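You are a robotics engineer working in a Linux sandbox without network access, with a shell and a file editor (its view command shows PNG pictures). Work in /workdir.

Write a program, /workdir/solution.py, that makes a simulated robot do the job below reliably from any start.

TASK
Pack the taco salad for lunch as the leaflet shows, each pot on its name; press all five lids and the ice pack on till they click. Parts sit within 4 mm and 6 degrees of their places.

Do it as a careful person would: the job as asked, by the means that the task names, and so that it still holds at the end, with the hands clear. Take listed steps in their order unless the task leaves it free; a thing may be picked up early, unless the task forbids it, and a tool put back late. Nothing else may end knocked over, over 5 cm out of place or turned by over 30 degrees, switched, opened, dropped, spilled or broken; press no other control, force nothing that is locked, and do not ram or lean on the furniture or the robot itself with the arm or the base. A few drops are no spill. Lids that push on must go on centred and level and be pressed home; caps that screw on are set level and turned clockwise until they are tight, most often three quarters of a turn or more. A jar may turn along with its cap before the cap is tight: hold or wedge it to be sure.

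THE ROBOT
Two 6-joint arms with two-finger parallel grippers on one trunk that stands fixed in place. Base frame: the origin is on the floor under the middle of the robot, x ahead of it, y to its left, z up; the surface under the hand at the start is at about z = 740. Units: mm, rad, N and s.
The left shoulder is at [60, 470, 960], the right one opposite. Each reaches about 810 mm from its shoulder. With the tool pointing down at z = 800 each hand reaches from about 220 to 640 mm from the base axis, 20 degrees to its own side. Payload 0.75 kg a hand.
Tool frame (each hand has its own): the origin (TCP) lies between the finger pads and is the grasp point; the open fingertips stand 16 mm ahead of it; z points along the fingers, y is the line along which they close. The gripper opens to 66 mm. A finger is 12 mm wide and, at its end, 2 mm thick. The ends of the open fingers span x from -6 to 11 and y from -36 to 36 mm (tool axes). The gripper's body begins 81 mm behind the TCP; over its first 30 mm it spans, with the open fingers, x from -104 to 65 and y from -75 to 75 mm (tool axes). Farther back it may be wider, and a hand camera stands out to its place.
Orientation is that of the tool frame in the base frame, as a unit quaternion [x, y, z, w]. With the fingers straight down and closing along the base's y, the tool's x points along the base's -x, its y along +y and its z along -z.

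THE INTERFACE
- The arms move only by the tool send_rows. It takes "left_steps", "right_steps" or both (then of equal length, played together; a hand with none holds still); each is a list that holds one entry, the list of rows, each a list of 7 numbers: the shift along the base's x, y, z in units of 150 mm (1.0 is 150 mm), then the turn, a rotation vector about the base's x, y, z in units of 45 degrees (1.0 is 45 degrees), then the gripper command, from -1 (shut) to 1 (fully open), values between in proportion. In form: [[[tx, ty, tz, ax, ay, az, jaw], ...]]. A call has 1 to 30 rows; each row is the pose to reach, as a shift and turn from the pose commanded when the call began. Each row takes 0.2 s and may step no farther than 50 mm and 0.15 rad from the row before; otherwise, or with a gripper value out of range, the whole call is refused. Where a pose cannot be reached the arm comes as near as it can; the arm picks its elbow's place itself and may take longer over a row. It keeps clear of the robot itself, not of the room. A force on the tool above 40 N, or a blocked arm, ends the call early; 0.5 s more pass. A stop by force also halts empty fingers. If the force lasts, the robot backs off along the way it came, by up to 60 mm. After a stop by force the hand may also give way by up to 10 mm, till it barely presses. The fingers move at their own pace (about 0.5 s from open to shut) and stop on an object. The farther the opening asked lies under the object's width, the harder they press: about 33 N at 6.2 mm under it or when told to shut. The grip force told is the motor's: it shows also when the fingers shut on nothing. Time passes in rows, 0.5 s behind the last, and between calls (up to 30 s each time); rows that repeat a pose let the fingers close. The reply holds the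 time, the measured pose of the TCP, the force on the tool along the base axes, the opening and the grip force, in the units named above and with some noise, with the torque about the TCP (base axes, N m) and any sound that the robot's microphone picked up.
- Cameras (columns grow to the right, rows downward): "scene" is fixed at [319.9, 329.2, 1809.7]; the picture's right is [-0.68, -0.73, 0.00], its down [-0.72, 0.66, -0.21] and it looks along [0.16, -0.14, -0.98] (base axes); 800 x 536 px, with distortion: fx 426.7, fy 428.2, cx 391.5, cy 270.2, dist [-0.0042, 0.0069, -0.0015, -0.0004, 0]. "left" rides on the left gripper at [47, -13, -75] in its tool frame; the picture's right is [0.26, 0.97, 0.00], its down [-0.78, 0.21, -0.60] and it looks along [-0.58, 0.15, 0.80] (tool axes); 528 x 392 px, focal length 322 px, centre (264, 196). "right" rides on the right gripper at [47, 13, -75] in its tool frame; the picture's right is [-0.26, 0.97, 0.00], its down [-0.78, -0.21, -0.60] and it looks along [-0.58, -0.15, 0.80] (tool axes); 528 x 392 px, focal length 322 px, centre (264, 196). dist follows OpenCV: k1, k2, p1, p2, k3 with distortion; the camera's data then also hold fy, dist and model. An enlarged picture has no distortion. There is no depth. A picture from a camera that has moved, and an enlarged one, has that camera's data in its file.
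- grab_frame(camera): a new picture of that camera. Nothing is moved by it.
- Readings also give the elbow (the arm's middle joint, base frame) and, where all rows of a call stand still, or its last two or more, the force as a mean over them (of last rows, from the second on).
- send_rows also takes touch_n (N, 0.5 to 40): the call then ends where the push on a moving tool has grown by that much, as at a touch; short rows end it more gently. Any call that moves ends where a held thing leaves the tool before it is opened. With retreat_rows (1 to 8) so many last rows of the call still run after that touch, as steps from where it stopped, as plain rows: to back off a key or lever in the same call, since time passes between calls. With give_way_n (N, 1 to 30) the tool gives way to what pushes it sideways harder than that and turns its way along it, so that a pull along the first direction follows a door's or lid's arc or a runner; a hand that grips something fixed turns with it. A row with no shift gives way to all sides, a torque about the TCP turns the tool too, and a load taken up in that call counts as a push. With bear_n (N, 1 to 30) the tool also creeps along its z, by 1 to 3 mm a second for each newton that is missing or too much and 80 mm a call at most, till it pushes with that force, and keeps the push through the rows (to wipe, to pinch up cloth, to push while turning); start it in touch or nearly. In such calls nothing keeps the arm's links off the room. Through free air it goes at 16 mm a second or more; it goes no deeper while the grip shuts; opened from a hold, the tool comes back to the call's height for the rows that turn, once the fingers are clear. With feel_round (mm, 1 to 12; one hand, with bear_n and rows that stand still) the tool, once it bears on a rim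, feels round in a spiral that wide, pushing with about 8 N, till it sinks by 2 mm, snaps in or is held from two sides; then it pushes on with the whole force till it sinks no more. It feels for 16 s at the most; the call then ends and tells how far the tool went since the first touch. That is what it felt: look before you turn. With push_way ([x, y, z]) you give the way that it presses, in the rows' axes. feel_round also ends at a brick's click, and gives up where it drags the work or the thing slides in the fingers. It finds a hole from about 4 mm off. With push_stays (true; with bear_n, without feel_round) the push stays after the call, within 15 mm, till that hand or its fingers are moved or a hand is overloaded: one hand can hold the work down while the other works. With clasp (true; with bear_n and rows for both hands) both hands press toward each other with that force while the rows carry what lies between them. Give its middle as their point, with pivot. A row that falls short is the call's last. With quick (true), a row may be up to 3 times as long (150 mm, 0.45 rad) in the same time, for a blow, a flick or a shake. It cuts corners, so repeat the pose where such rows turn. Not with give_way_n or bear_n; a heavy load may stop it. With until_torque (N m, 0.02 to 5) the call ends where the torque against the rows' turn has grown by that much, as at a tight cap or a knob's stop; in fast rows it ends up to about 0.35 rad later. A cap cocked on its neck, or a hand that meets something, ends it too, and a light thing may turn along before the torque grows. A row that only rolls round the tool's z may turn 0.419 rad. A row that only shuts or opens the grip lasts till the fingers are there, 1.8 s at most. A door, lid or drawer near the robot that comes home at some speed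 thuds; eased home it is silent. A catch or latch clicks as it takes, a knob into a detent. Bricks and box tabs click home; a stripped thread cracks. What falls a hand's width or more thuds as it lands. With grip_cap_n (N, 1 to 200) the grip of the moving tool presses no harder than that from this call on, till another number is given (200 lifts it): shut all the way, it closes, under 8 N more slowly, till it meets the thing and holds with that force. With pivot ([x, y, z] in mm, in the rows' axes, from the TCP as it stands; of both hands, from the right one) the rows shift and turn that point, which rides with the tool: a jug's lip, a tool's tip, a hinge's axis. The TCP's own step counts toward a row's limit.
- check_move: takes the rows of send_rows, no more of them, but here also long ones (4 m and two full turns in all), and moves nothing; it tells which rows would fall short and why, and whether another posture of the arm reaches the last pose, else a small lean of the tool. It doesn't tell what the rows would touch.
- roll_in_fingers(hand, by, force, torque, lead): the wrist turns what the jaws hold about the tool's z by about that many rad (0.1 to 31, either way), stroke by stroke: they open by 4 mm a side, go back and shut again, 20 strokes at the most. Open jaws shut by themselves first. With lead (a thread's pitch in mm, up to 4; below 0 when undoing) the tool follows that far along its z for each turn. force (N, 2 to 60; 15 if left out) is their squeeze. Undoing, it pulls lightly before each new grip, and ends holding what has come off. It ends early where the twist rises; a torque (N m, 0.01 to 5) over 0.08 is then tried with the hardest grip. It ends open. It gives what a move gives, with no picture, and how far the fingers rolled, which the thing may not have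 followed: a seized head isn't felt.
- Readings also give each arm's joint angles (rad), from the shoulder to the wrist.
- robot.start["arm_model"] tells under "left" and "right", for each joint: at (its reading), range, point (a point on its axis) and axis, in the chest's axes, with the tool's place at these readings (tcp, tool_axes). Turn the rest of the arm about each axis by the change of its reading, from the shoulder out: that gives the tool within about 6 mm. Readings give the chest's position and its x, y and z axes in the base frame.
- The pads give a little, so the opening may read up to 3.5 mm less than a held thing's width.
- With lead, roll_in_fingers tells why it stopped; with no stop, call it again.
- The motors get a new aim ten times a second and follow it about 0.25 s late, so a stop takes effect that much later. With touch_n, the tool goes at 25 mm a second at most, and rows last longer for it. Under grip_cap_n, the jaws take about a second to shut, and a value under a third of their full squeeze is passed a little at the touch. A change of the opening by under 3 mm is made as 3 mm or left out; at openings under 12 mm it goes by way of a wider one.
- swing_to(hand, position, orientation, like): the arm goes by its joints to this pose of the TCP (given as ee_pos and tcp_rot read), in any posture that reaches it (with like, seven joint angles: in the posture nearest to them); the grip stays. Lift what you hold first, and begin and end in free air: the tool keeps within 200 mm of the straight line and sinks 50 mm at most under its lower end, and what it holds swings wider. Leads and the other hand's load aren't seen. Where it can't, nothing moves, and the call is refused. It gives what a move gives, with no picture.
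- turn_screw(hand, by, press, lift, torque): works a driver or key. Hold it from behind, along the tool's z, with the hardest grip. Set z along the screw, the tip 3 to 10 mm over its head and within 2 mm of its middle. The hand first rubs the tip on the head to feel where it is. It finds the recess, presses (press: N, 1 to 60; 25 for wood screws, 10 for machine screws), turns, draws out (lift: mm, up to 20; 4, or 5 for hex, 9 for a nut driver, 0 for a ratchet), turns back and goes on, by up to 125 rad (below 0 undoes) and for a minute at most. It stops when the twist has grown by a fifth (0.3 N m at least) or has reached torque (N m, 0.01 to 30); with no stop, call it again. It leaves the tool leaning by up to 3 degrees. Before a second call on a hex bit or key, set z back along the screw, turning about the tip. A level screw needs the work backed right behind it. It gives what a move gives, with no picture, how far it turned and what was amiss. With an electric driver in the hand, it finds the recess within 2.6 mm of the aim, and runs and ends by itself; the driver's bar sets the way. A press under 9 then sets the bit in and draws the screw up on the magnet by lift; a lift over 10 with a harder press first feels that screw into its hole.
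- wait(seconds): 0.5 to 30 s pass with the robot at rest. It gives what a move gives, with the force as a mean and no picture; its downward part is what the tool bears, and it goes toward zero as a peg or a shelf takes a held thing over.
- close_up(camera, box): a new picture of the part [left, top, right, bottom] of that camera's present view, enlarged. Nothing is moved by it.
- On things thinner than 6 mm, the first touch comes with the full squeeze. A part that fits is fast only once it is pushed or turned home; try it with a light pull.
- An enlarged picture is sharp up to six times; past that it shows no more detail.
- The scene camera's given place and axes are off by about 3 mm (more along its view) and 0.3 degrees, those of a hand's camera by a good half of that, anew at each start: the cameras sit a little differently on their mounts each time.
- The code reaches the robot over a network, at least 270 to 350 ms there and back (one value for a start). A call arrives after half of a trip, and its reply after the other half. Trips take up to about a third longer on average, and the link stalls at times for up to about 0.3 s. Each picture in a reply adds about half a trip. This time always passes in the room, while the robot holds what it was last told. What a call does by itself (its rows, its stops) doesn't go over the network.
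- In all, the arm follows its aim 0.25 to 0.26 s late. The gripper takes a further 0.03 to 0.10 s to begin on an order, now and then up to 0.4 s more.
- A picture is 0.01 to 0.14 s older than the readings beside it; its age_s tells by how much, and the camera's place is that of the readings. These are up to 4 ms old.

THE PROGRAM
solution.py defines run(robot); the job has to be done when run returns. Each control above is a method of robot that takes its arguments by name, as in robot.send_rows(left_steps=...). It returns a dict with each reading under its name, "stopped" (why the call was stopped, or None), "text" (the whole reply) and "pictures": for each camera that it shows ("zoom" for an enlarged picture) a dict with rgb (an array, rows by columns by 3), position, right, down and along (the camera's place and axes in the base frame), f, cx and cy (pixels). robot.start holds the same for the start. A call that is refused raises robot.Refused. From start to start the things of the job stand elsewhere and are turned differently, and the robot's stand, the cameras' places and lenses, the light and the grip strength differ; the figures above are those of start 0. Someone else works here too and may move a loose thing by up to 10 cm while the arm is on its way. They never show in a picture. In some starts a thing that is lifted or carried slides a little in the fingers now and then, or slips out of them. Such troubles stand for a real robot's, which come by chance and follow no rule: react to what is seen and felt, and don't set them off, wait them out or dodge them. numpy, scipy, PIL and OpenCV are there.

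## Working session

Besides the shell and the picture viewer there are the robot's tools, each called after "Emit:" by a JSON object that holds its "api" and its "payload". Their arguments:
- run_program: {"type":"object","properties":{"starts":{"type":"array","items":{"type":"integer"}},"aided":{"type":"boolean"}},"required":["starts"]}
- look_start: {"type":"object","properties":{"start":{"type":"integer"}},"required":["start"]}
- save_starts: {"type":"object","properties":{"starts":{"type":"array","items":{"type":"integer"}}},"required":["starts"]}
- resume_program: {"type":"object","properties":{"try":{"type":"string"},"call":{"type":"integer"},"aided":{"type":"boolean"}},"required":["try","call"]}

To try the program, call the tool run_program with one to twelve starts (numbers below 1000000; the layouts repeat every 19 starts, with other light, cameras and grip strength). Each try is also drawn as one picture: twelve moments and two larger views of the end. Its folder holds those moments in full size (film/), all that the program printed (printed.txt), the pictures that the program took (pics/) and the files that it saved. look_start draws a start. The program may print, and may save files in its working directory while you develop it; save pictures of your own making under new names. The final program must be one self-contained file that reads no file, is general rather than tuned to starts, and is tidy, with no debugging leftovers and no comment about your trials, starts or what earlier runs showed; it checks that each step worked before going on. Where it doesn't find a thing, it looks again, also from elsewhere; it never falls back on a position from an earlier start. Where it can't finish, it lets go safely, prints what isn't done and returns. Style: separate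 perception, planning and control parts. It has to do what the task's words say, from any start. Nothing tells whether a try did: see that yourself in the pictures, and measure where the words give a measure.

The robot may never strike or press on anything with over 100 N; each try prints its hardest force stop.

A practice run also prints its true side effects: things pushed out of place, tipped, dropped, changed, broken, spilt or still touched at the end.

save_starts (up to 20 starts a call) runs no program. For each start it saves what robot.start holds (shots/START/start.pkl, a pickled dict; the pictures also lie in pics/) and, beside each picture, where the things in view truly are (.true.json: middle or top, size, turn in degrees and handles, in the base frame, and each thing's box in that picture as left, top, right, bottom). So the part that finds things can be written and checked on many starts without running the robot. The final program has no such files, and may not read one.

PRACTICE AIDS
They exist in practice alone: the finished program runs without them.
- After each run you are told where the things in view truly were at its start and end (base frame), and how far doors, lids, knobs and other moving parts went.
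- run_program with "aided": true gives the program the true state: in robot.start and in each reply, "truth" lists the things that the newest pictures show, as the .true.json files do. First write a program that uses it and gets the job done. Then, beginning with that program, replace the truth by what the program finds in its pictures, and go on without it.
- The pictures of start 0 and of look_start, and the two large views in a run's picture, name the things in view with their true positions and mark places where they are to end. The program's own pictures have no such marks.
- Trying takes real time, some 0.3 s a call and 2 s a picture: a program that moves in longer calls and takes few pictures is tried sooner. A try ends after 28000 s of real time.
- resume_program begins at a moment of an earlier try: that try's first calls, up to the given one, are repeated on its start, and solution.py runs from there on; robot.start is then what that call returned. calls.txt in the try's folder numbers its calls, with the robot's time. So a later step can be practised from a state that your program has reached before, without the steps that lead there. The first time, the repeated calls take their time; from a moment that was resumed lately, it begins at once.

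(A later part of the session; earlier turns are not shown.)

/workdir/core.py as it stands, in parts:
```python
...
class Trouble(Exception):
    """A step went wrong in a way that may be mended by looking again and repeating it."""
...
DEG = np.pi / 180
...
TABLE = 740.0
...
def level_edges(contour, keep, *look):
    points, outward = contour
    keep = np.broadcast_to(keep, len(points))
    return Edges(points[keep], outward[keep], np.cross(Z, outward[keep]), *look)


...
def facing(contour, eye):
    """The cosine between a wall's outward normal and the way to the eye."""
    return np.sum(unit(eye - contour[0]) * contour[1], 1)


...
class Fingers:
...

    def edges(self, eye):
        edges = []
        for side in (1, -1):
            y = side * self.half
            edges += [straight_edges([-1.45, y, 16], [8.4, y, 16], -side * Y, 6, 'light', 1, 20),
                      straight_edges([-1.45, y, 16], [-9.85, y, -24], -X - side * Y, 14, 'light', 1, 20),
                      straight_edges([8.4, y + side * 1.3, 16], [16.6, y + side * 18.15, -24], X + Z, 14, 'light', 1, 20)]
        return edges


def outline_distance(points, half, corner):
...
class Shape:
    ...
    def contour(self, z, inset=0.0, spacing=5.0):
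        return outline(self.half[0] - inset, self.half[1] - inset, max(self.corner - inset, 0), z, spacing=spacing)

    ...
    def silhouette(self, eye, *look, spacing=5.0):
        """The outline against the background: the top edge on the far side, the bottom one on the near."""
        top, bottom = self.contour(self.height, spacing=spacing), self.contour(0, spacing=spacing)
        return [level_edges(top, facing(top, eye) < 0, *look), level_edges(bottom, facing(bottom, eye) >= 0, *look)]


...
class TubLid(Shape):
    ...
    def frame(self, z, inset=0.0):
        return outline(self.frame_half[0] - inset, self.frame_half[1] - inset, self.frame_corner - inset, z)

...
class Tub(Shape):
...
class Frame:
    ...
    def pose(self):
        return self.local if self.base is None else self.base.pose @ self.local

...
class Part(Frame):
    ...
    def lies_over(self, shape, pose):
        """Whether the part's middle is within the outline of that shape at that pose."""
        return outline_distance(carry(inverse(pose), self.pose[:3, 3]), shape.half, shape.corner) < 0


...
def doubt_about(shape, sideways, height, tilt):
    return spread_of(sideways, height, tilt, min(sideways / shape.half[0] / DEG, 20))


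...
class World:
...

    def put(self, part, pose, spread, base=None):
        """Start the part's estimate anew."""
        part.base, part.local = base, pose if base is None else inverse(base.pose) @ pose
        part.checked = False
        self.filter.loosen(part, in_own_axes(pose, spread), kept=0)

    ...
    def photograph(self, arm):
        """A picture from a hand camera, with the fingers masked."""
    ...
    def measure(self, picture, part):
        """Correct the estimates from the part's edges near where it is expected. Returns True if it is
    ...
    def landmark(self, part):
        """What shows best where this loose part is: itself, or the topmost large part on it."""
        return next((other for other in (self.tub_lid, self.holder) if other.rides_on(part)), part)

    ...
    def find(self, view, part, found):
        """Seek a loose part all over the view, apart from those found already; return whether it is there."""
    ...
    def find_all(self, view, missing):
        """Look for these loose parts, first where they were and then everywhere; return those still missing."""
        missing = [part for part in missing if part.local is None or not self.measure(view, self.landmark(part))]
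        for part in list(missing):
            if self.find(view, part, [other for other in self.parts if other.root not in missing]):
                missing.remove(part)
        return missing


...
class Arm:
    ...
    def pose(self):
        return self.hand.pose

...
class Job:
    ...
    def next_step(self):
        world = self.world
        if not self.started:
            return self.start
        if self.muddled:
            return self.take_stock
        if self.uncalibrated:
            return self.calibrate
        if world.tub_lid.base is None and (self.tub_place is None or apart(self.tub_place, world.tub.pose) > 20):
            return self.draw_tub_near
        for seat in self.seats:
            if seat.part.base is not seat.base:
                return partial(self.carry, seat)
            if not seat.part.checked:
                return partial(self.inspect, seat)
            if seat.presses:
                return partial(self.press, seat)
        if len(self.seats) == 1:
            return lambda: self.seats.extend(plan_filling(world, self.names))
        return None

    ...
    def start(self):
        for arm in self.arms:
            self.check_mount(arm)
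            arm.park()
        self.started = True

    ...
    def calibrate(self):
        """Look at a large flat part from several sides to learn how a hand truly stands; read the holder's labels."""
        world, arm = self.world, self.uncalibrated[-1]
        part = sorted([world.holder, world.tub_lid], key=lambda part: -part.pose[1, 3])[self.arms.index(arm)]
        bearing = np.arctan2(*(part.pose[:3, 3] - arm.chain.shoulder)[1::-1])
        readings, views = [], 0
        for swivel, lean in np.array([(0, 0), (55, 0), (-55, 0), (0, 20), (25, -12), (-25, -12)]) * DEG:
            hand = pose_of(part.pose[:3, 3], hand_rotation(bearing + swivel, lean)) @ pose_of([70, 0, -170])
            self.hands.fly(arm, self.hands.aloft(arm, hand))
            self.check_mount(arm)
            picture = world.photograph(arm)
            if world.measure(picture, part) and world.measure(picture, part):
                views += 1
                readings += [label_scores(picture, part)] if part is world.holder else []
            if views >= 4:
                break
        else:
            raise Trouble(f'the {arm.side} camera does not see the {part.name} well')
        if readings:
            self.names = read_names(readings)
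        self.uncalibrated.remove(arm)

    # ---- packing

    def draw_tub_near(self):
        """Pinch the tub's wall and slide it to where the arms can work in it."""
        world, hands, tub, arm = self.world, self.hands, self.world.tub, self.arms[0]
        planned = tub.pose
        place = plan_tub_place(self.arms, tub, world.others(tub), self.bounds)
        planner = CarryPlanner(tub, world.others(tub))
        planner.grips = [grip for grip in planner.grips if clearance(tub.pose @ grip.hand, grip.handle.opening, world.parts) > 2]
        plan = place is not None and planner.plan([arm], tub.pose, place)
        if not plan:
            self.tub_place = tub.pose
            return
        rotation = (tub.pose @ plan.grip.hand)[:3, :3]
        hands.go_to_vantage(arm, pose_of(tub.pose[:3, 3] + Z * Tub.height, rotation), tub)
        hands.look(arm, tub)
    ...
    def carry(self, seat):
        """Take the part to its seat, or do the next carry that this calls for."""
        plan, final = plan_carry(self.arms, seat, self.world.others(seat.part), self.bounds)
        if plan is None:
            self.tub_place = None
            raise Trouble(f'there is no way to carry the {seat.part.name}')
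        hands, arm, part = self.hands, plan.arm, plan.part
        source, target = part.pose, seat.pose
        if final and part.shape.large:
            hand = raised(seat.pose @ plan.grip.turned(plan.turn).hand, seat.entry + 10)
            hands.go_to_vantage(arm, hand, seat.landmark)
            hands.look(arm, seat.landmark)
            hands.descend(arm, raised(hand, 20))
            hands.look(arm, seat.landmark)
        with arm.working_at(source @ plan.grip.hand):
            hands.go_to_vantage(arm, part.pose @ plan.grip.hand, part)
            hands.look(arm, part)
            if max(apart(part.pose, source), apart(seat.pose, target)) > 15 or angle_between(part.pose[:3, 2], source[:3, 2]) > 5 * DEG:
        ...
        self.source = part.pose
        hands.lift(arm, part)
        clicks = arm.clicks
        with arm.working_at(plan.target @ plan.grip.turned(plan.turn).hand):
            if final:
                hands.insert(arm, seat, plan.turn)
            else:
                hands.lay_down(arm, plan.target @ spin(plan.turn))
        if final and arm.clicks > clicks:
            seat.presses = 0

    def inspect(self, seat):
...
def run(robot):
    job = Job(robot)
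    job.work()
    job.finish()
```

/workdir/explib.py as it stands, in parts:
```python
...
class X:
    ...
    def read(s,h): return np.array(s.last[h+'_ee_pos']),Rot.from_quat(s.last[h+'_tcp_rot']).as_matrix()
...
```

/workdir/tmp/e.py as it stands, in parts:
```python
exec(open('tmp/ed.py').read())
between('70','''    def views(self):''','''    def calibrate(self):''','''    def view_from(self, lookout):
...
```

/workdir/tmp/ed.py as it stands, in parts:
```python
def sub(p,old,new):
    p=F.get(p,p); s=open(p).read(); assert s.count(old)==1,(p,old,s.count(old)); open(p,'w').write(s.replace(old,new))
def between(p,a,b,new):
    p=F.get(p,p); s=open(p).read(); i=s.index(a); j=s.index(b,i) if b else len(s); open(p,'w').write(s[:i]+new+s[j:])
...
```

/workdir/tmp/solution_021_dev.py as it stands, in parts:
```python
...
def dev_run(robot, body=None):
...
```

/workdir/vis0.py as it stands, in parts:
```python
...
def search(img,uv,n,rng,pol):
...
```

```bash
cd /workdir; for f in runs/019_*/printed.txt runs/02[016]_*/trace.txt; do grep -H -B3 "left the tool" $f | grep -v "^--" | cut -d/ -f2- | sed 's/\/[a-z]*.txt//' | cut -c1-170; done | tail -80; cat dev.py | head -120
```

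```text
019_start19-  #193 l push 6 off [-2.6  0.5 -1.6  0.2  0.7  0. ] F [-0.9 -0.1  0.7]
019_start19-  #194 l set z 792.9 err [ 1.1 -0.1  1.1 -0.1 -0.4  0.1] F [ 2.6 -1.1 -1.4]
019_start19-  #195 l shut -> 45.5
019_start19:   #196 TEXT stopped in row 5 (left hand): the held thing left the tool; the commanded pose is now the measured one
019_start19:Trouble: the left arm stopped: stopped in row 5 (left hand): the held thing left the tool; the commanded pose is now the measured one
019_start31-  #648 r low z 777.6 err [-0.6 -0.6 -0.6 -0.2  0.2  0.1] F [-1.  -0.1  0.5]
019_start31-  #649 r low z 772.0 err [ 0.3  0.3 -0.2 -0.  -0.1  0.2] F [ 1.  -0.7  0.8]
019_start31-  #650 r shut -> 45.2
019_start31:   #651 TEXT stopped in row 8 (right hand): the held thing left the tool; the commanded pose is now the measured one
019_start31:Trouble: the right arm stopped: stopped in row 8 (right hand): the held thing left the tool; the commanded pose is now the measured one
019_start33-  #174 l low z 790.9 err [-0.2 -0.5  0.1 -0.2  0.1 -0.2] F [-1.7  0.8 -0.3]
019_start33-  #175 l shut -> 45.2
019_start33-   #177 see tomato pot(held) True *78/79 [ 0.1  0.1  0.3  0.2 -0.   0. ] -> [454.3 353.3 772.4 y2 t0.3]
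019_start33:   #179 TEXT heard: thud | stopped in row 5 (left hand): the held thing left the tool; the commanded pose is now the measured one
019_start33:Trouble: the left arm stopped: stopped in row 5 (left hand): the held thing left the tool; the commanded pose is now the measured one
020_start40-  #224 l low z 791.4 err [-0.2 -0.5  0.9 -0.   0.   0. ] F [ 0.2  0.6 -0.1]
020_start40-  #225 l shut -> 45.1
020_start40-   #227 see cheese pot(held) True *77/79 [-0.  -0.   0.2 -0.3  0.1 -0. ] -> [410.8 225.8 771.5 y2 t0.1]
020_start40:   #229 TEXT stopped in row 6 (left hand): the held thing left the tool; the commanded pose is now the measured one
020_start40:Trouble: the left arm stopped: stopped in row 6 (left hand): the held thing left the tool; the commanded pose is now the measured one
020_start49-  #155 l set z 789.6 err [-1.6 -1.1  0.1 -0.3 -0.1 -0.2] F [ 0.3 -1.  -0.6]
020_start49-  #156 l shut -> 45.1
020_start49-   #158 see beans pot(held) True *80/80 [ 0.4  0.8  0.2  2.4  0.1 -0. ] -> [378.5 140.6 770.5 y-0 t1.9]
020_start49:   #159 TEXT stopped in row 6 (left hand): the held thing left the tool; the commanded pose is now the measured one
020_start49:Trouble: the left arm stopped: stopped in row 6 (left hand): the held thing left the tool; the commanded pose is now the measured one
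020_start56-  #143 l low z 790.8 err [ 0.6  0.5  0.2 -0.1 -0.3  0.2] F [-2.   0.7  0. ]
020_start56-  #144 l shut -> 44.8
020_start56-   #146 see beans pot(held) True *76/79 76/79 76/79 [ 1.4  0.1  0.2 -0.  -0.2 -0. ] -> [449.3 418.0 770.6 y-3 t0.3]
020_start56:   #147 TEXT stopped in row 4 (left hand): the held thing left the tool; the commanded pose is now the measured one
020_start56:Trouble: the left arm stopped: stopped in row 4 (left hand): the held thing left the tool; the commanded pose is now the measured one
020_start56-  #782 r low z 770.4 err [-1.  -0.1 -1.4 -0.   0.3  0.3] F [-4.8 -2.   1. ]
020_start56-  #783 r low z 766.0 err [ 0.2  0.3  0.4  0.1 -0.1 -0.2] F [-2.7 -1.8 -0.9]
020_start56-  #784 r shut -> 45.2
020_start56:   #785 TEXT stopped in row 6 (right hand): the held thing left the tool; the commanded pose is now the measured one
020_start56:Trouble: the right arm stopped: stopped in row 6 (right hand): the held thing left the tool; the commanded pose is now the measured one
021_start57-  #110 l low z 791.2 err [ 0.1  0.5  0.9 -0.1  0.   0.1] F [ 0.5 -0.2  0.5]
021_start57-  #111 l shut -> 45.6
021_start57-   #113 see mince pot(held) True *78/79 [ 0.5  0.2  0.1  0.3 -0.2  0. ] -> [423.3 345.0 773.8 y4 t0.5]
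021_start57:   #114 TEXT stopped in row 4 (left hand): the held thing left the tool; the commanded pose is now the measured one
021_start57:Trouble: the left arm stopped: stopped in row 4 (left hand): the held thing left the tool; the commanded pose is now the measured one
021_start57-  #177 l low z 790.4 err [-0.   0.1  0.  -0.  -0.  -0. ] F [-0.4  0.9 -0.4]
021_start57-  #178 l shut -> 45.6
021_start57-   #180 see beans pot(held) True *79/80 [-0.4  1.  -0.4  0.   0.   0. ] -> [388.8 439.9 770.6 y-14 t0.4]
021_start57:   #182 TEXT stopped in row 4 (left hand): the held thing left the tool; the commanded pose is now the measured one
021_start57:Trouble: the left arm stopped: stopped in row 4 (left hand): the held thing left the tool; the commanded pose is now the measured one
021_start71-  #183 l low z 790.8 err [-0.  -0.1  0.  -0.2  0.2  0.1] F [-1.8 -0.1 -0.1]
021_start71-  #184 l shut -> 45.1
021_start71-   #186 see tomato pot(held) True *76/79 76/79 76/79 [ 0.5  0.   0.3  0.1 -0.  -0. ] -> [452.5 355.6 772.8 y0 t0.7]
021_start71:   #187 TEXT stopped in row 4 (left hand): the held thing left the tool; the commanded pose is now the measured one
021_start71:Trouble: the left arm stopped: stopped in row 4 (left hand): the held thing left the tool; the commanded pose is now the measured one
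021_start73-  #106 l low z 793.7 err [-0.6 -0.4  0.5 -0.1 -0.  -0.3] F [ 0.3 -0.4  1.1]
021_start73-  #107 l low z 787.3 err [ 0.1 -0.   0.7 -0.2  0.  -0.4] F [ 0.9  0.  -0.4]
021_start73-  #108 l shut -> 45.1
021_start73:   #109 TEXT stopped in row 5 (left hand): the held thing left the tool; the commanded pose is now the measured one
021_start73:Trouble: the left arm stopped: stopped in row 5 (left hand): the held thing left the tool; the commanded pose is now the measured one
021_start74-  #239 l low z 791.8 err [ 0.4 -0.1  0.6 -0.1 -0.1 -0. ] F [ 0.4 -0.5 -0.5]
021_start74-  #240 l shut -> 45.0
021_start74-   #242 see cheese pot(held) True *77/80 77/80 77/80 [-0.1 -0.1 -0.2 -0.2  0.2  0. ] -> [425.4 252.8 771.3 y-3 t0.2]
021_start74:   #244 TEXT heard: thud | stopped in row 7 (left hand): the held thing left the tool; the commanded pose is now the measured one
021_start74:Trouble: the left arm stopped: stopped in row 7 (left hand): the held thing left the tool; the commanded pose is now the measured one


# ---------------- development logging (not part of the final program)
import pickle, time, traceback, sys, os
np.set_printoptions(suppress=True, linewidth=220, precision=1, sign=' ')
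def fmt(step): return np.r_[step[:3], step[3:] / DEG]
def pf(p): return f'[{p[0,3]:.1f} {p[1,3]:.1f} {p[2,3]:.1f} y{yaw_of(p)/DEG:.0f} t{tilt_of(p)/DEG:.1f}]'
class Rec:
    def __init__(s, robot): s.r, s.n, s.log, s.start, s.Refused, s.t, s.truth = robot, 0, [], robot.start, robot.Refused, 0, robot.start.get('truth')
    def __getattr__(s, name):
        def call(**kw):
            r = s.last = getattr(s.r, name)(**kw); s.n += 1; s.t = r.get('time', s.t); s.truth = r.get('truth') or s.truth
            extra = [l for l in r['text'].split('\n') if any(w in l.lower() for w in ('sound', 'heard', 'click', 'thud', 'stopped', 'reach'))]
            if extra: print(f'   #{s.n} TEXT', ' | '.join(extra)[:300])
            return r
        return call
REC = None; LOG = dict(pics={}, fits=[], moves=[], events=[], pushes=[]); JOB = None
def to_plain(shape):
    if isinstance(shape, Group): return ('Group', [(to_plain(s), p) for s, p in shape.members], [(to_plain(s), p) for s, p in shape.bystanders])
    return (type(shape).__name__, dict(vars(shape)))
def keep(picture):
    if not hasattr(picture, 'tag'):
        picture.tag = REC.n; big = picture.rgb.shape[1] > 600
        LOG['pics'][REC.n] = dict(jpg=cv2.imencode('.jpg', picture.rgb, [1, 93 if big else 97, cv2.IMWRITE_JPEG_SAMPLING_FACTOR, cv2.IMWRITE_JPEG_SAMPLING_FACTOR_444])[1], pose=picture.pose, f=picture.focal, c=picture.centre, blocked=cv2.imencode('.png', picture.blocked)[1], state=getattr(picture, 'state', None))
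_fit = fit_pose; LAST = []; NAME = ['']
def fit_pose(picture, shape, guess, spread, hulls=(), margin=1.5):
    f = _fit(picture, shape, guess, spread, hulls, margin); keep(picture); LAST.append(f)
    LOG['fits'].append((picture.tag, NAME[0], pickle.dumps(to_plain(shape)), guess, spread, list(hulls), f.pose, f.found, f.sought, picture.pose))
    return f
def traced(cls, name):
    def deco(show):
        f = getattr(cls, name); setattr(cls, name, lambda self, *a, **k: show(f, self, *a, **k))
    return deco
def ident(fr): return None if fr is None else JOB.world.everything.index(fr) if isinstance(fr, Part) else 'scene' if fr is JOB.world.scene else 'left' if fr is JOB.arms[0].hand else 'right'
USED = []
@traced(World, 'absorb')
def _(f, s, picture, part, fit):
    USED.append(fit); LOG['events'].append(('see', picture.tag, ident(picture.carrier), getattr(picture, 'state', None), picture.pose, ident(part), part.pose, fit.pose, fit.information, fit.pull, fit.found, fit.sought)); f(s, picture, part, fit)
@traced(World, 'put')
def _(f, s, part, pose, spread, base=None):
    f(s, part, pose, spread, base); LOG['events'].append(('put', REC.n, ident(part), ident(base), part.local, spread))
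@traced(World, 'jostle')
def _(f, s, part):
    f(s, part); LOG['events'].append(('jostle', REC.n, ident(part)))
@traced(World, 'measure')
def _(f, s, picture, part):
    LAST.clear(); USED.clear(); NAME[0] = part.name; p0 = part.pose; r = f(s, picture, part)
    k = [i for i, x in enumerate(LAST) if USED and x is USED[0]]
    print(f'   #{picture.tag} see {part.name}{"(held)" if isinstance(part.root, Hand) else ""} {r}', ' '.join(('*' if i in k else '') + f'{x.found}/{x.sought}' for i, x in enumerate(LAST)), fmt(step_between(p0, USED[0].pose)) if USED else '', '->', pf(part.pose)); return r
@traced(World, 'find')
def _(f, s, view, part, found):
    LAST.clear(); USED.clear(); NAME[0] = part.name; keep(view); r = f(s, view, part, found)
    print(f'   #{view.tag} find {part.name} {r}', (f'{USED[0].found}/{USED[0].sought} ' + pf(part.pose)) if r else ' '.join(f'{x.found}/{x.sought}' for x in LAST)); return r
@traced(World, 'photograph')
def _(f, s, arm):
    p = f(s, arm); p.state = dict(side=arm.side, joints=arm.joints, reading=arm.hand.reading, mount=arm.mount, opening=arm.opening, load=arm.load and arm.load.name); return p
@traced(Arm, 'follow')
def _(f, s, path, free=True):
    e = dict(n=REC.n, side=s.side, start=s.joints, path=np.array(path), free=free, load=s.load and s.load.name, trim=s.trim.copy(), before=s.command); s.sent = []
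    f(s, path, free); e.update(end=s.joints, sent=[s.chain.solve(c) for c in s.sent], force=s.force); LOG['moves'].append(e)
@traced(Arm, 'play')
def _(f, s, commands, **o):
    s.sent = commands; f(s, commands, **o)
@traced(Arm, 'line')
def _(f, s, goal, pace=15.0, free=True):
    f(s, goal, pace, free); e = step_between(goal, s.pose)
    if pace in (4, 10): print(f'  #{REC.n} {s.side[0]} {"set" if free else "low"} z {s.pose[2,3]:.1f} err', fmt(e), 'F', s.force)
@traced(Arm, 'push')
def _(f, s, over, force):
    q = s.joints; f(s, over, force); LOG['pushes'].append((REC.n, s.side, force, q, s.joints, s.chain.solve(s.command), s.force)); print(f'  #{REC.n} {s.side[0]} push {force} off', fmt(step_between(over, s.pose)), 'F', s.force)
@traced(Arm, 'set_jaw')
def _(f, s, opening, squeeze=200):
    n = REC.n; f(s, opening, squeeze)
    if REC.n > n and opening == 0: print(f'  #{REC.n} {s.side[0]} shut -> {s.opening}')
_pc = plan_carry
def plan_carry(arms, seat, *a):
    t = time.process_time(); plan, stop = _pc(arms, seat, *a)
    if not plan: return plan, stop
    h = plan.part.pose @ plan.grip.hand
    print(f' PLAN {plan.part.name} {pf(plan.part.pose)} {plan.arm.side} cost {plan.cost:.1f} lean {np.arccos(-plan.grip.hand[2,2])/DEG:.0f} pt {plan.grip.handle.point} head {np.arctan2(-h[1,0],-h[0,0])/DEG:.0f} stop {not stop and pf(plan.target)} cpu {time.process_time()-t:.1f}')
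    return plan, stop
_tp = plan_tub_place
def plan_tub_place(arms, tub, obstacles, bounds):
    p = _tp(arms, tub, obstacles, bounds); print(f' TUB {pf(tub.pose)} ->', p is not None and pf(p)); return p
_mf = Seat.misfit.fget
def _misfit(s):
    m = _mf(s); print(f'  #{REC.n} MISFIT {sys._getframe(1).f_code.co_name} {s.part.name} side {m[0]:.1f} height {m[1]:.1f} turn {m[2]/DEG:.1f}'); return m
Seat.misfit = property(_misfit)
class _P(pickle.Pickler):
    def persistent_id(s, o): return 'robot' if o is REC else o.__name__ if isinstance(o, type) and globals().get(o.__name__) is o else None
class _U(pickle.Unpickler):
    def persistent_load(s, k): return REC if k == 'robot' else globals()[k]
STOP = lambda job: False
@traced(Job, 'next_step')
def _(f, s):
    _P(open(f'ck{REC.n}.pkl', 'wb')).dump(s); step = None if STOP(s) else f(s)
    if step: print(f'STEP #{REC.n} t {REC.t:.0f}', getattr(step, 'func', step).__name__, *[a.part.name for a in getattr(step, 'args', [])], flush=True)
    def guarded():
        try: step()
        except Trouble: raise
        except Exception: traceback.print_exc(file=sys.stdout); raise
    return step and guarded
RESUME = None
def dev_run(robot, body=None):
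    global REC, JOB
    REC = Rec(robot); t0 = time.time(); out = sys.stdout; sys.stdout = open('trace.txt', 'w', buffering=1)
    try:
        if RESUME:
            JOB = _U(open(f'/workdir/runs/{RESUME[0]}/ck{RESUME[1]}.pkl', 'rb')).load(); REC.n = RESUME[1]
        else:
            JOB = Job(REC)
        (body or Job.work)(JOB); JOB.finish()
    except Exception: traceback.print_exc(file=sys.stdout)
    print('END calls', REC.n, 'sim', REC.t, 'real', round(time.time() - t0), 'cpu', round(time.process_time()), 'troubles', JOB.troubles)
    sys.stdout = out
    lines = [l.strip()[:130] for l in open('trace.txt') if l.startswith(('Trouble', 'The ', 'Not ', 'END', 'Traceback'))]
    print('\n'.join(lines if len(lines) < 9 else lines[:4] + ['...'] + lines[-4:]))
    LOG['start'] = {k: v for k, v in robot.start.items() if k != 'pictures'}; pickle.dump(LOG, open('log.pkl', 'wb'))
def run(robot): dev_run(robot)
```

```bash
cd /workdir; cat tmp/ed.py; cat > tmp/e1.py <<'E'
exec(open('tmp/ed.py').read())
sub('20','''    def edges(self, eye):
        top = self.contour(self.height)
        edges = self.silhouette(eye, 'orange', -1, 15)
        edges.append(level_edges(top, facing(top, eye) > 0.2, 'light', -1, 6))
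        for z, sign in ((self.frame_top, -1), (self.height, 1)):
            outer, inner = self.frame(z), self.frame(z, self.frame_wall)
            edges += [level_edges(outer, facing(outer, eye) > 0.2, 'light', sign, 5),
                      level_edges(inner, facing(inner, eye) < -0.2, 'light', -sign, 5)]
        return edges
''','''    def edges(self, eye):
        """The frame's walls show a deeper orange than the level faces."""
        top, outer = self.contour(self.height), self.frame(self.frame_top)
        edges = [*self.silhouette(eye, 'orange', -1, 15), level_edges(top, facing(top, eye) > 0.2, 'light', -1, 6),
                 level_edges(outer, facing(outer, eye) > 0.2, 'orange', 1, 8)]
        for z, sign in ((self.frame_top, -1), (self.height, 1)):
            inner = self.frame(z, self.frame_wall)
            edges.append(level_edges(inner, facing(inner, eye) < -0.2, 'orange', sign, 8))
        return edges
''')
sub('45','''    def put(self, part, pose, spread, base=None):''','''    def covered(self, part):
        """Whether this is the tub, and its lid lies loose on it."""
        lid = self.tub_lid
        return part is self.tub and lid in self.parts and lid.base is None and lid.lies_over(part.shape, part.pose)

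    def put(self, part, pose, spread, base=None):''')
sub('45','''        missing = [part for part in missing if part.local is None or not self.measure(view, self.landmark(part))]
        for part in list(missing):
            if self.find(view, part, [other for other in self.parts if other.root not in missing]):
''','''        missing = [part for part in missing if part.local is None or not self.measure(view, self.landmark(part))]
        for part in list(missing):
            hidden = part.local is not None and self.covered(part) and self.tub_lid not in missing
            if hidden or self.find(view, part, [other for other in self.parts if other.root not in missing]):
''')
sub('70','''        if final and part.shape.large:
''','''        if final and part.shape.large and not self.world.covered(seat.base):
''')
sub('70','''        if world.tub_lid.base is None and (self.tub_place''','''        if world.tub_lid.base is None and not world.covered(world.tub) and (self.tub_place''')
E
python3 tmp/e1.py; cat exp3.py; cat build.sh
```

```text
def sub(p,old,new):
    p=F.get(p,p); s=open(p).read(); assert s.count(old)==1,(p,old,s.count(old)); open(p,'w').write(s.replace(old,new))
def between(p,a,b,new):
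    p=F.get(p,p); s=open(p).read(); i=s.index(a); j=s.index(b,i) if b else len(s); open(p,'w').write(s[:i]+new+s[j:])
import glob
F={f.split('/')[-1][:2]:f for f in glob.glob('/workdir/src/*.py')}
MOST_TROUBLES = 6
def body(job):
    global STOP
    for name, pot in job.world.pots.items(): pot.shape.tint = FILLINGS[name][1]
    target = job.world.pots['CHEESE' if RESUME[1] == 244 else 'MINCE']
    STOP = lambda j: target.checked
    job.work()
def run(robot):
    global RESUME
    RESUME = ('021_start74', 244) if robot.start['time'] > 400 else ('021_start60', 119)
    dev_run(robot, body)
#!/bin/bash
# ./build.sh            -> final solution.py ; ./build.sh dev exp.py -> with logging and an experiment
cd /workdir; cat src/*.py > core.py
if [ "$1" = dev ]; then cat core.py dev.py $2 > solution.py; else cp core.py solution.py; fi
python3 -c "import ast;ast.parse(open('solution.py').read())"
```

```bash
cd /workdir; for f in runs/019_*/printed.txt runs/02[016]_*/trace.txt; do awk -v f=$(basename $(dirname $f)) '/^STEP/{s=$2" "$5" "$6" "$7} /^Trouble/ && !/left the tool/{c[s $0]++; if (n++<4) print f, s, "|", substr($0,10,70)}' $f; done
```

```text
019_start20 #329 carry pot lid | the pot lid is not seen where it should be
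019_start22 #292 carry pot lid | the fingers came down on something by the pot lid
019_start22 #327 carry pot lid | the fingers came down on something by the pot lid
019_start22 #369 carry pot lid | the fingers came down on something by the pot lid
019_start22 #438 carry pot lid | the fingers came down on something by the pot lid
019_start27 #551 carry tub lid | the tub lid does not go into its seat
019_start27 #692 carry tub lid | the tub lid is not seen where it should be
019_start28 #75 draw_tub_near   | the tub is not seen where it should be
019_start37 #166 carry tomato pot | the tomato pot is not seen where it should be
020_start41 #456 carry pot lid | the fingers came down on something by the pot lid
020_start41 #489 carry pot lid | there is no way to carry the pot lid
020_start41 #496 carry pot lid | there is no way to carry the pot lid
020_start41 #503 carry pot lid | there is no way to carry the pot lid
020_start46 #120 carry mince pot | the mince pot is not seen where it should be
020_start46 #571 carry tub lid | the tub lid does not go into its seat
020_start47 #34 draw_tub_near   | the tub is not seen where it should be
020_start49 #458 carry pot lid | the pot lid is not seen where it should be
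020_start50 #50 carry holder  | the holder is not seen where it should be
021_start58 #208 carry cheese pot | the cheese pot is not seen where it should be
021_start60 #103 carry mince pot | the fingers missed the mince pot
021_start60 #156 carry mince pot | the mince pot is not seen where it should be
021_start60 #233 carry mince pot | the mince pot is not seen where it should be
021_start60 #314 carry mince pot | the mince pot is not seen where it should be
021_start62 #39 draw_tub_near   | the tub is not seen where it should be
021_start65 #4 take_stock   | not found: tub, mince pot
021_start65 #74 take_stock   | not found: tub
021_start65 #147 take_stock   | not found: tub
021_start65 #220 take_stock   | not found: tub
021_start66 #31 draw_tub_near   | the tub is not seen where it should be
021_start67 #177 carry tomato pot | the tomato pot is not seen where it should be
021_start74 #134 carry beans pot | the beans pot is not seen where it should be
021_start74 #244 take_stock   | not found: cheese pot
021_start74 #320 take_stock   | not found: cheese pot
021_start74 #395 take_stock   | not found: cheese pot
026_start82 #373 carry pot lid | the pot lid is not seen where it should be
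026_start84 #133 carry beans pot | the beans pot is not seen where it should be
026_start85 #538 carry tub lid | the tub lid is not seen where it should be
026_start85 #592 carry tub lid | the tub lid is not seen where it should be
026_start85 #718 carry tub lid | the tub is not seen where it should be
026_start85 #864 carry tub lid | the tub is not seen where it should be
026_start88 #31 draw_tub_near   | the tub is not seen where it should be
026_start89 #31 draw_tub_near   | the tub is not seen where it should be
```

```bash
cd /workdir; grep -oh "heard: [a-z ,]*" runs/0[12]*/trace.txt runs/019_*/printed.txt | sort | uniq -c; cat > tmp/e2.py <<'E'
exec(open('tmp/ed.py').read())
between('45','    def covered(self, part):','    def put(self','''    def covered(self, part):
        """Whether this is the tub, and its lid lies loose on it."""
        lid = self.tub_lid
        return part is self.tub and lid in self.parts and lid.base is None and lid.pose[2, 3] > TABLE + Tub.height / 2

''')
sub('45','''            hidden = part.local is not None and self.covered(part) and self.tub_lid not in missing
''','''            hidden = self.covered(part) and self.tub_lid not in missing
''')
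sub('70','''        if final and arm.clicks > clicks:
            seat.presses = 0
''','''        if final and seat.presses and arm.clicks > clicks:
            seat.presses = 0
            self.accept(seat)
''')
between('70','''        picture = world.photograph(arm)
        world.measure(picture, seat.landmark)''','def run(robot)','''        picture = world.photograph(arm)
        if world.measure(picture, seat.landmark) is False and not part.shape.large:
            raise Trouble(f'the {seat.landmark.name} is not seen where it should be')
        seen = world.measure(picture, part)
        sideways, height, turned = seat.misfit
        if seen and sideways < seat.tolerance and abs(height) < seat.slack + seat.rest and turned < 5 * DEG:
            self.accept(seat)
        else:
            world.put(part, part.pose, doubt_about(part.shape, 2, 2, 2))
            if not seen:
                raise Trouble(f'the {part.name} is not seen in its seat')

    def accept(self, seat):
        self.world.put(seat.part, seat.ideal, doubt_about(seat.part.shape, min(seat.play, 0.7), 0.4, 0.2), seat.base)
        seat.part.checked = True

    def press(self, seat):
        if self.hands.press(seat):
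            seat.presses = 0
            self.accept(seat)
        else:
            print(f'The {seat.part.name} has not clicked.')
            seat.presses -= 1
            self.world.put(seat.part, seat.ideal, doubt_about(seat.part.shape, 1, 1, 1), seat.base)


''')
E
python3 tmp/e2.py; for f in runs/02[016]_*/trace.txt; do awk '/^STEP/{s=$5} /see holder False|see tub lid False/ && s=="inspect"{print FILENAME, $0}' $f; done | cut -c1-150 | head -20; grep -h "has not clicked" runs/02[016]_*/trace.txt runs/019_*/printed.txt | sort | uniq -c
```

```text
    244 heard: snap
      1 heard: thud
      3 heard: thud 
      1 heard: thud, thud
```

```bash
cd /workdir
cat > exp4.py <<'E'
MOST_TROUBLES = 4
def run(robot):
    global RESUME
    RESUME = ('026_start85', 718 if robot.start['time'] > 1400 else 538)
    dev_run(robot)
E
./build.sh dev exp4.py
```

```text
(no output)
```

Emit:
{"api": "resume_program", "payload": {"try": "026_start85", "call": 718}}

```text
start 85: the program ran to its end; ended at 1674 s after 107 calls; force stops 0; side effects: none; picture: runs/027_start85/film.png
truly, at the start (base frame, mm): salad tub middle [538.0, 193.0, 785.0], turned 172.0 degrees; pot holder middle [570.0, 410.0, 759.0], turned -99.0 degrees; mince pot middle [302.0, 424.0, 768.0], turned -129.0 degrees; bean pot middle [320.0, 500.0, 768.0], turned -90.0 degrees; tomato pot middle [408.0, 498.0, 768.0], turned 86.0 degrees; cheese pot middle [390.0, 367.0, 768.0], turned 85.0 degrees; travel fork middle [281.0, 8.0, 752.0], turned 65.0 degrees; pot lid middle [401.0, 42.0, 753.0], turned -90.0 degrees; pot lid middle [401.0, -30.0, 753.0], turned -90.0 degrees; pot lid middle [401.0, -102.0, 753.0], turned -90.0 degrees; pot lid middle [401.0, -174.0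, 753.0], turned -90.0 degrees; tub lid middle [560.0, -153.0, 751.0], turned -80.0 degrees; ice pack middle [316.0, -146.0, 758.0], turned -90.0 degrees; prep board middle [356.0, -66.0, 743.0], turned -90.0 degrees; prep board middle [360.0, 450.0, 743.0], turned -90.0 degrees
truly, at the end (base frame, mm): salad tub middle [342.0, 188.0, 785.0], turned -175.0 degrees; tub lid middle [342.0, 188.0, 833.0], turned -175.0 degrees; ice pack middle [342.0, 188.0, 845.0], turned 6.0 degrees; prep board middle [360.0, 450.0, 743.0], turned -90.0 degrees
The lunch is packed.
END calls 825 sim 1673.9 real 264 cpu 7 troubles 2
```

```bash
cd /workdir; grep -v " low \| push \| set " runs/027_start85/trace.txt | cut -c1-160
```

```text
STEP #718 t 0 carry tub lid
 PLAN tub lid [346.5 188.5 827.4 y2 t3.1] left cost 0.2 lean 0 pt (0, 0, 17) head 2 stop False cpu 0.0
   #720 see tub lid True *128/130 [ 0.2  1.7  1.1 -0.7  0.1 -0.3] -> [346.7 189.5 828.3 y2 t3.6]
   #722 see tub lid True *99/122 100/122 [ 0.7  0.1 -0.3  0.2  0.2  0.1] -> [346.9 189.5 828.1 y2 t3.6]
  #726 l shut -> 52.5
   #728 see tub lid(held) True 85/105 86/105 *91/105 [ 1.   0.6 -0.3  0.3  0.1  0.1] -> [346.8 190.9 851.2 y2 t3.5]
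   #732 see tub lid(held) True 90/105 91/106 *96/106 [ 1.2  0.5 -0.6  0.1  0.1  0.1] -> [346.7 184.8 837.8 y5 t0.2]
   #732 see tub None 0/0  -> [344.1 184.7 739.9 y-175 t0.0]
   #742 see tub lid(held) True *94/106 90/105 90/105 [-0.   0.1 -0.1  0.1  0.3 -0. ] -> [345.2 185.2 821.0 y5 t0.1]
  #742 MISFIT insert tub lid side 1.2 height -0.5 turn 0.2
STEP #745 t 1520 inspect tub lid
   #747 see tub None 0/0  -> [344.1 184.7 739.9 y-175 t0.0]
   #747 see tub lid True *187/190 [-2.6 -0.8  1.6  0.1  0.5 -0.2] -> [343.1 184.6 822.4 y5 t0.4]
  #747 MISFIT inspect tub lid side 0.2 height 1.2 turn 0.4
STEP #747 t 1524 press tub lid
   #749 see tub lid True *191/193 [-0.2  0.2  1.   0.1  0.3  0.1] -> [343.0 184.7 821.8 y5 t0.1]
   #751 see tub lid True *106/110 [ 0.7 -0.2 -0.3 -0.   0.   0. ] -> [343.4 184.6 821.8 y5 t0.1]
  #752 l shut -> 0.0
   #763 TEXT heard: snap
STEP #766 t 1558 carry ice pack
 PLAN ice pack [314.9 -150.1 744.9 y89 t1.0] left cost 3.3 lean 24 pt (0, 0, 15) head -91 stop False cpu 0.1
   #768 see ice pack True *84/84 [-0.2 -0.4 -1.  -0.2  0.2 -0. ] -> [315.0 -150.4 744.2 y89 t1.2]
   #771 see ice pack True *65/65 [-0.1  0.6  1.5  0.7  0.2  0. ] -> [314.7 -149.8 745.3 y89 t0.7]
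  #777 l shut -> 45.1
   #779 see ice pack(held) True *58/58 [ 0.2  0.1  0.5  0.5  0.1  0.1] -> [315.4 -148.1 765.0 y89 t0.4]
   #784 see ice pack(held) True *57/58 [-0.7 -0.1  0.5 -0.1  0.2  0. ] -> [238.4 174.8 856.4 y-175 t0.3]
   #784 see tub lid True *88/89 [-0.1  0.3  0.1  0.1  0.  -0.2] -> [343.4 184.8 820.7 y5 t0.1]
   #786 see ice pack(held) True *57/57 [-0.7 -0.1  0.3 -0.1  0.2  0. ] -> [342.2 185.4 850.1 y-175 t0.1]
   #786 see tub lid True *24/24 [-0.2 -0.   0.1 -0.  -0.   0.1] -> [343.3 184.8 820.7 y5 t0.0]
   #795 see ice pack(held) True *57/57 [-0.4 -0.1  0.2  0.   0.1 -0. ] -> [343.5 184.7 841.1 y-175 t0.3]
  #795 MISFIT insert ice pack side 0.2 height 3.4 turn 0.4
STEP #799 t 1623 inspect ice pack
   #801 see tub lid True *118/118 [-1.1 -0.2  0.6  0.1  0.2 -0.2] -> [342.6 184.6 820.8 y5 t0.1]
   #801 see ice pack True *84/84 [-1.4  1.3  2.6 -0.6  1.6 -0.3] -> [341.9 185.1 842.2 y-175 t1.3]
  #801 MISFIT inspect ice pack side 0.9 height 5.0 turn 1.3
STEP #801 t 1628 press ice pack
   #803 see ice pack True *53/84 53/84 [ 1.8 -3.6  1.2  0.1  0.   0.3] -> [342.5 184.3 838.0 y-175 t0.1]
   #805 see ice pack True *63/63 [-0.2  0.   2.8  0.1  0.   0.3] -> [342.7 184.2 838.6 y-175 t0.1]
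  #806 l shut -> 0.0
   #820 TEXT heard: snap
The lunch is packed.
END calls 825 sim 1673.9 real 264 cpu 7 troubles 2
```

Emit:
{"api": "resume_program", "payload": {"try": "026_start85", "call": 538}}

```text
start 85: the program ran to its end; ended at 1348 s after 126 calls; force stops 0; side effects: none; picture: runs/028_start85/film.png
truly, at the start (base frame, mm): salad tub middle [538.0, 193.0, 785.0], turned 172.0 degrees; pot holder middle [570.0, 410.0, 759.0], turned -99.0 degrees; mince pot middle [302.0, 424.0, 768.0], turned -129.0 degrees; bean pot middle [320.0, 500.0, 768.0], turned -90.0 degrees; tomato pot middle [408.0, 498.0, 768.0], turned 86.0 degrees; cheese pot middle [390.0, 367.0, 768.0], turned 85.0 degrees; travel fork middle [281.0, 8.0, 752.0], turned 65.0 degrees; pot lid middle [401.0, 42.0, 753.0], turned -90.0 degrees; pot lid middle [401.0, -30.0, 753.0], turned -90.0 degrees; pot lid middle [401.0, -102.0, 753.0], turned -90.0 degrees; pot lid middle [401.0, -174.0, 753.0], turned -90.0 degrees; tub lid middle [560.0, -153.0, 751.0], turned -80.0 degrees; ice pack middle [316.0, -146.0, 758.0], turned -90.0 degrees; prep board middle [356.0, -66.0, 743.0], turned -90.0 degrees; prep board middle [360.0, 450.0, 743.0], turned -90.0 degrees
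truly, at the end (base frame, mm): salad tub middle [344.0, 188.0, 785.0], turned -175.0 degrees; tub lid middle [344.0, 188.0, 833.0], turned 5.0 degrees; ice pack middle [344.0, 188.0, 845.0], turned 6.0 degrees; prep board middle [360.0, 450.0, 743.0], turned -90.0 degrees
The lunch is packed.
END calls 664 sim 1348.4 real 294 cpu 9 troubles 0
```

```bash
cd /workdir; grep "held\|MISFIT" runs/028_start85/trace.txt | cut -c1-160; for d in runs/020_* runs/021_* runs/026_*; do echo "$(basename $d): $(grep 'MISFIT.*ice' $d/trace.txt | sed -E 's/.*MISFIT (insert|inspect) ice pack side/\1/; s/ height//; s/ turn//' | tr '\n' ';')"; done | cut -c1-200
```

```text
   #561 see tub lid(held) True *29/30 29/30 30/31 [ 0.9 -0.3 -0.1  0.4 -0.4 -0.1] -> [558.7 -155.2 764.3 y100 t0.3]
   #566 see tub lid(held) True *28/30 27/29 28/30 [ 0.1  0.4 -0.1  0.4  0.3 -0.1] -> [342.5 186.0 835.9 y-174 t0.3]
   #578 see tub lid(held) True 27/29 *29/29 [ 0.5  0.3  1.1  0.8 -0.4 -0. ] -> [342.8 188.6 823.1 y-175 t1.4]
  #578 MISFIT insert tub lid side 1.6 height 2.9 turn 1.3
  #584 MISFIT inspect tub lid side 1.4 height 2.8 turn 0.2
   #620 see ice pack(held) True *57/57 [ 0.2  0.4  0.3  0.3  0.   0.4] -> [314.7 -145.6 767.7 y89 t0.4]
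   #625 see ice pack(held) True *55/56 [-0.2 -0.   0.4 -0.2  0.2  0.1] -> [225.0 175.9 856.7 y-175 t0.4]
   #627 see ice pack(held) True *56/56 [-0.3  0.   0.1  0.1  0.3  0.1] -> [343.0 187.2 847.2 y-175 t0.5]
   #636 see ice pack(held) True *56/57 [-0.4 -0.   0.1  0.1  0.2  0. ] -> [344.7 187.0 840.5 y-175 t0.3]
  #636 MISFIT insert ice pack side 0.4 height 2.7 turn 0.3
  #643 MISFIT inspect ice pack side 0.9 height 4.4 turn 1.2
020_start38: insert 0.2 0.8 0.2;inspect 0.7 1.5 0.2;inspect 0.6 -5.4 0.1;
020_start39: insert 0.5 2.2 0.3;inspect 0.7 4.0 0.8;inspect 0.3 -5.6 0.4;
020_start40: insert 1.8 0.5 0.3;inspect 0.4 0.7 0.5;inspect 0.4 -5.6 0.4;
020_start41: 
020_start44: insert 1.0 0.1 0.3;inspect 0.4 0.6 1.1;inspect 1.7 -6.1 0.7;
020_start46: insert 1.0 1.5 0.3;inspect 0.9 1.8 1.1;inspect 0.3 -5.2 0.4;
020_start47: insert 1.0 2.4 0.2;inspect 1.2 4.0 1.3;inspect 0.7 -5.3 0.4;
020_start49: insert 0.6 1.5 0.1;inspect 0.5 2.3 1.7;inspect 0.4 -5.7 0.7;
020_start50: insert 0.6 0.8 0.2;inspect 1.0 1.4 0.9;inspect 0.3 -5.6 0.6;
020_start51: insert 1.0 1.5 0.3;inspect 0.5 2.5 1.4;inspect 0.6 -5.2 0.7;
020_start53: insert 0.5 0.0 0.4;inspect 1.2 1.4 1.1;inspect 0.3 -5.7 0.1;
020_start56: insert 0.3 0.3 0.2;inspect 0.7 1.3 0.8;inspect 0.2 -5.6 0.3;
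021_start57: insert 0.9 0.6 0.2;inspect 0.7 1.3 0.2;inspect 0.2 -5.5 0.3;
021_start58: insert 0.6 0.0 0.4;inspect 1.2 0.3 3.5;inspect 1.3 -6.0 0.9;
021_start60: 
021_start62: insert 0.7 0.3 0.2;inspect 0.3 0.9 1.1;inspect 1.3 -5.8 0.3;
021_start65: 
021_start66: insert 0.5 2.5 0.2;inspect 0.7 4.0 1.2;inspect 0.4 -5.6 0.2;
021_start67: insert 0.3 0.8 0.2;inspect 1.0 2.1 1.7;inspect 0.7 -5.8 0.6;
021_start69: insert 0.9 0.6 0.2;inspect 0.7 2.1 1.3;inspect 0.2 -5.4 0.5;
021_start71: insert 0.6 0.2 0.3;inspect 0.6 1.2 2.2;inspect 0.9 -5.8 0.6;
021_start73: insert 0.7 3.0 0.2;inspect 0.6 3.9 0.7;inspect 0.6 -5.5 0.2;
021_start74: 
021_start79: insert 0.3 1.2 0.3;inspect 0.5 2.1 0.7;inspect 0.2 -5.4 0.5;
026_start76: insert 0.5 0.3 0.3;inspect 0.6 1.1 1.8;inspect 0.8 -5.8 0.5;
026_start77: insert 0.7 0.5 0.3;inspect 0.6 1.5 0.6;inspect 0.7 -5.7 0.4;
026_start82: insert 0.8 0.3 0.3;inspect 1.7 -2.1 1.0;inspect 1.5 -6.0 0.7;
026_start84: insert 0.6 0.5 0.4;inspect 0.1 0.7 0.9;inspect 0.6 -5.2 0.4;
026_start85: 
026_start88: insert 0.3 0.7 0.2;inspect 0.6 1.4 0.8;inspect 0.3 -5.1 0.6;
026_start89: insert 1.2 1.8 0.5;inspect 0.1 2.2 0.9;inspect 0.5 -5.2 0.4;
026_start90: insert 0.5 0.4 0.1;inspect 1.7 -0.3 0.9;inspect 1.2 -5.9 0.2;
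026_start92: insert 0.8 0.6 0.5;inspect 0.5 1.2 1.1;inspect 0.3 -5.6 0.3;
026_start93: insert 1.2 1.7 0.4;inspect 0.3 1.2 1.3;inspect 1.4 -5.5 0.5;
026_start94: insert 0.3 0.5 0.2;inspect 0.7 2.2 1.3;inspect 0.6 -5.5 0.1;
026_start98: insert 0.6 -0.0 0.2;inspect 0.4 1.4 1.0;inspect 0.3 -5.5 0.4;
```

```bash
cd /workdir; cat > tmp/t35.py <<'E'
import re,glob,numpy as np,sys
R={}
for f in sorted(sum((glob.glob(f'runs/{r}_*/trace.txt') for r in sys.argv[1:]),[])):
    pressed=False
    for l in open(f):
        if l.startswith('STEP'):
            if ' press ' in l: pressed=True
            if ' carry ' in l: pressed=False
        m=re.search(r'MISFIT (\w+) (.*) side (\S+) height (\S+) turn (\S+)',l)
        if m: R.setdefault((re.sub(r'\w+ pot$','pot',m[2]),m[1]+'+'*pressed),[]).append([float(x) for x in m.groups()[2:]])
for k in sorted(R):
    r=np.array(R[k]); print(k,len(r),'side',np.sort(r[:,0])[-4:],'height',np.sort(r[:,1])[:2],np.median(r[:,1]),np.sort(r[:,1])[-12:],'turn',np.sort(r[:,2])[-3:])
E
python3 tmp/t35.py 020 021 026
```

```text
('fork', 'insert') 33 side [1.5 1.6 1.9 1.9] height [-1.9 -1.6] 0.1 [0.2 0.8 0.8 0.9 1.2 1.4 1.4 1.8 2.1 2.2 2.4 7.8] turn [0.7 1.1 1.7]
('fork', 'inspect') 32 side [1.8 1.8 1.9 2.1] height [-1.9 -1.4] 0.4 [0.6 0.7 0.7 0.8 0.9 1.  1.  1.3 1.5 1.8 1.8 2.2] turn [1.5 1.7 1.8]
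('holder', 'insert') 35 side [1.6 1.7 1.9 2. ] height [-1.8 -1.2] 0.1 [0.3 0.5 0.7 0.7 0.9 0.9 1.  1.6 1.7 2.  2.2 2.3] turn [0.4 0.4 1.9]
('holder', 'inspect') 35 side [2.2 2.3 2.4 2.5] height [-1.  -0.8] 0.2 [0.4 0.4 0.4 0.4 0.5 0.6 0.6 0.7 0.7 1.3 1.5 1.5] turn [0.4 0.4 0.4]
('ice pack', 'insert') 31 side [1.  1.2 1.2 1.8] height [0. 0.] 0.6 [0.8 0.8 1.2 1.5 1.5 1.5 1.7 1.8 2.2 2.4 2.5 3. ] turn [0.4 0.5 0.5]
('ice pack', 'inspect') 31 side [1.2 1.2 1.7 1.7] height [-2.1 -0.3] 1.4 [1.8 2.1 2.1 2.1 2.2 2.2 2.3 2.5 3.9 4.  4.  4. ] turn [1.8 2.2 3.5]
('ice pack', 'inspect+') 31 side [1.3 1.4 1.5 1.7] height [-6.1 -6. ] -5.6 [-5.5 -5.5 -5.5 -5.4 -5.4 -5.4 -5.3 -5.2 -5.2 -5.2 -5.2 -5.1] turn [0.7 0.7 0.9]
('pot', 'insert') 135 side [2.2 2.2 2.5 2.6] height [-3.2 -1.8] 0.2 [0.8 0.8 1.  1.  1.  1.1 1.3 1.4 1.5 2.  2.  2.2] turn [0.6 1.4 1.7]
('pot', 'inspect') 135 side [1.7 1.7 1.8 1.8] height [-1.7 -0.7] 0.3 [0.8 0.8 0.9 1.  1.  1.  1.  1.1 1.1 1.2 1.4 1.5] turn [0.9 1.1 1.5]
('pot lid', 'insert') 130 side [1.7 2.1 2.2 2.3] height [-1.8 -1.3] -0.25 [0.5 0.5 0.6 0.6 0.6 0.6 0.7 0.7 0.9 1.2 1.9 6.8] turn [1.  1.1 1.1]
('pot lid', 'inspect') 129 side [1.7 1.7 1.9 2.2] height [-1. -1.] -0.1 [0.7 0.8 0.8 0.9 0.9 0.9 0.9 0.9 1.2 1.2 1.3 1.3] turn [0.7 0.7 0.7]
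('pot lid', 'inspect+') 128 side [1.1 1.1 1.2 1.4] height [-1.6 -1.5] -1.2 [-0.9 -0.9 -0.9 -0.9 -0.9 -0.8 -0.8 -0.8 -0.8 -0.8 -0.8 -0.7] turn [0.4 0.4 0.5]
('tub lid', 'insert') 40 side [2.3 2.6 2.7 4.3] height [-0.8 -0.6] 0.8500000000000001 [1.3 1.6 1.7 1.8 8.2 8.3 8.7 8.7 9.  9.1 9.4 9.7] turn [0.6 1.  1.6]
('tub lid', 'inspect') 32 side [1.7 1.8 2.  3.9] height [0.3 0.4] 1.3 [1.5 1.6 1.6 1.6 1.7 1.7 1.7 2.  2.  2.2 2.5 9.2] turn [0.7 0.9 4. ]
('tub lid', 'inspect+') 31 side [0.7 0.8 0.8 0.9] height [-0.9 -0.9] -0.4 [-0.2 -0.2 -0.1  0.   0.   0.   0.   0.1  0.1  0.2  0.2  0.4] turn [0.7 0.7 0.7]
```

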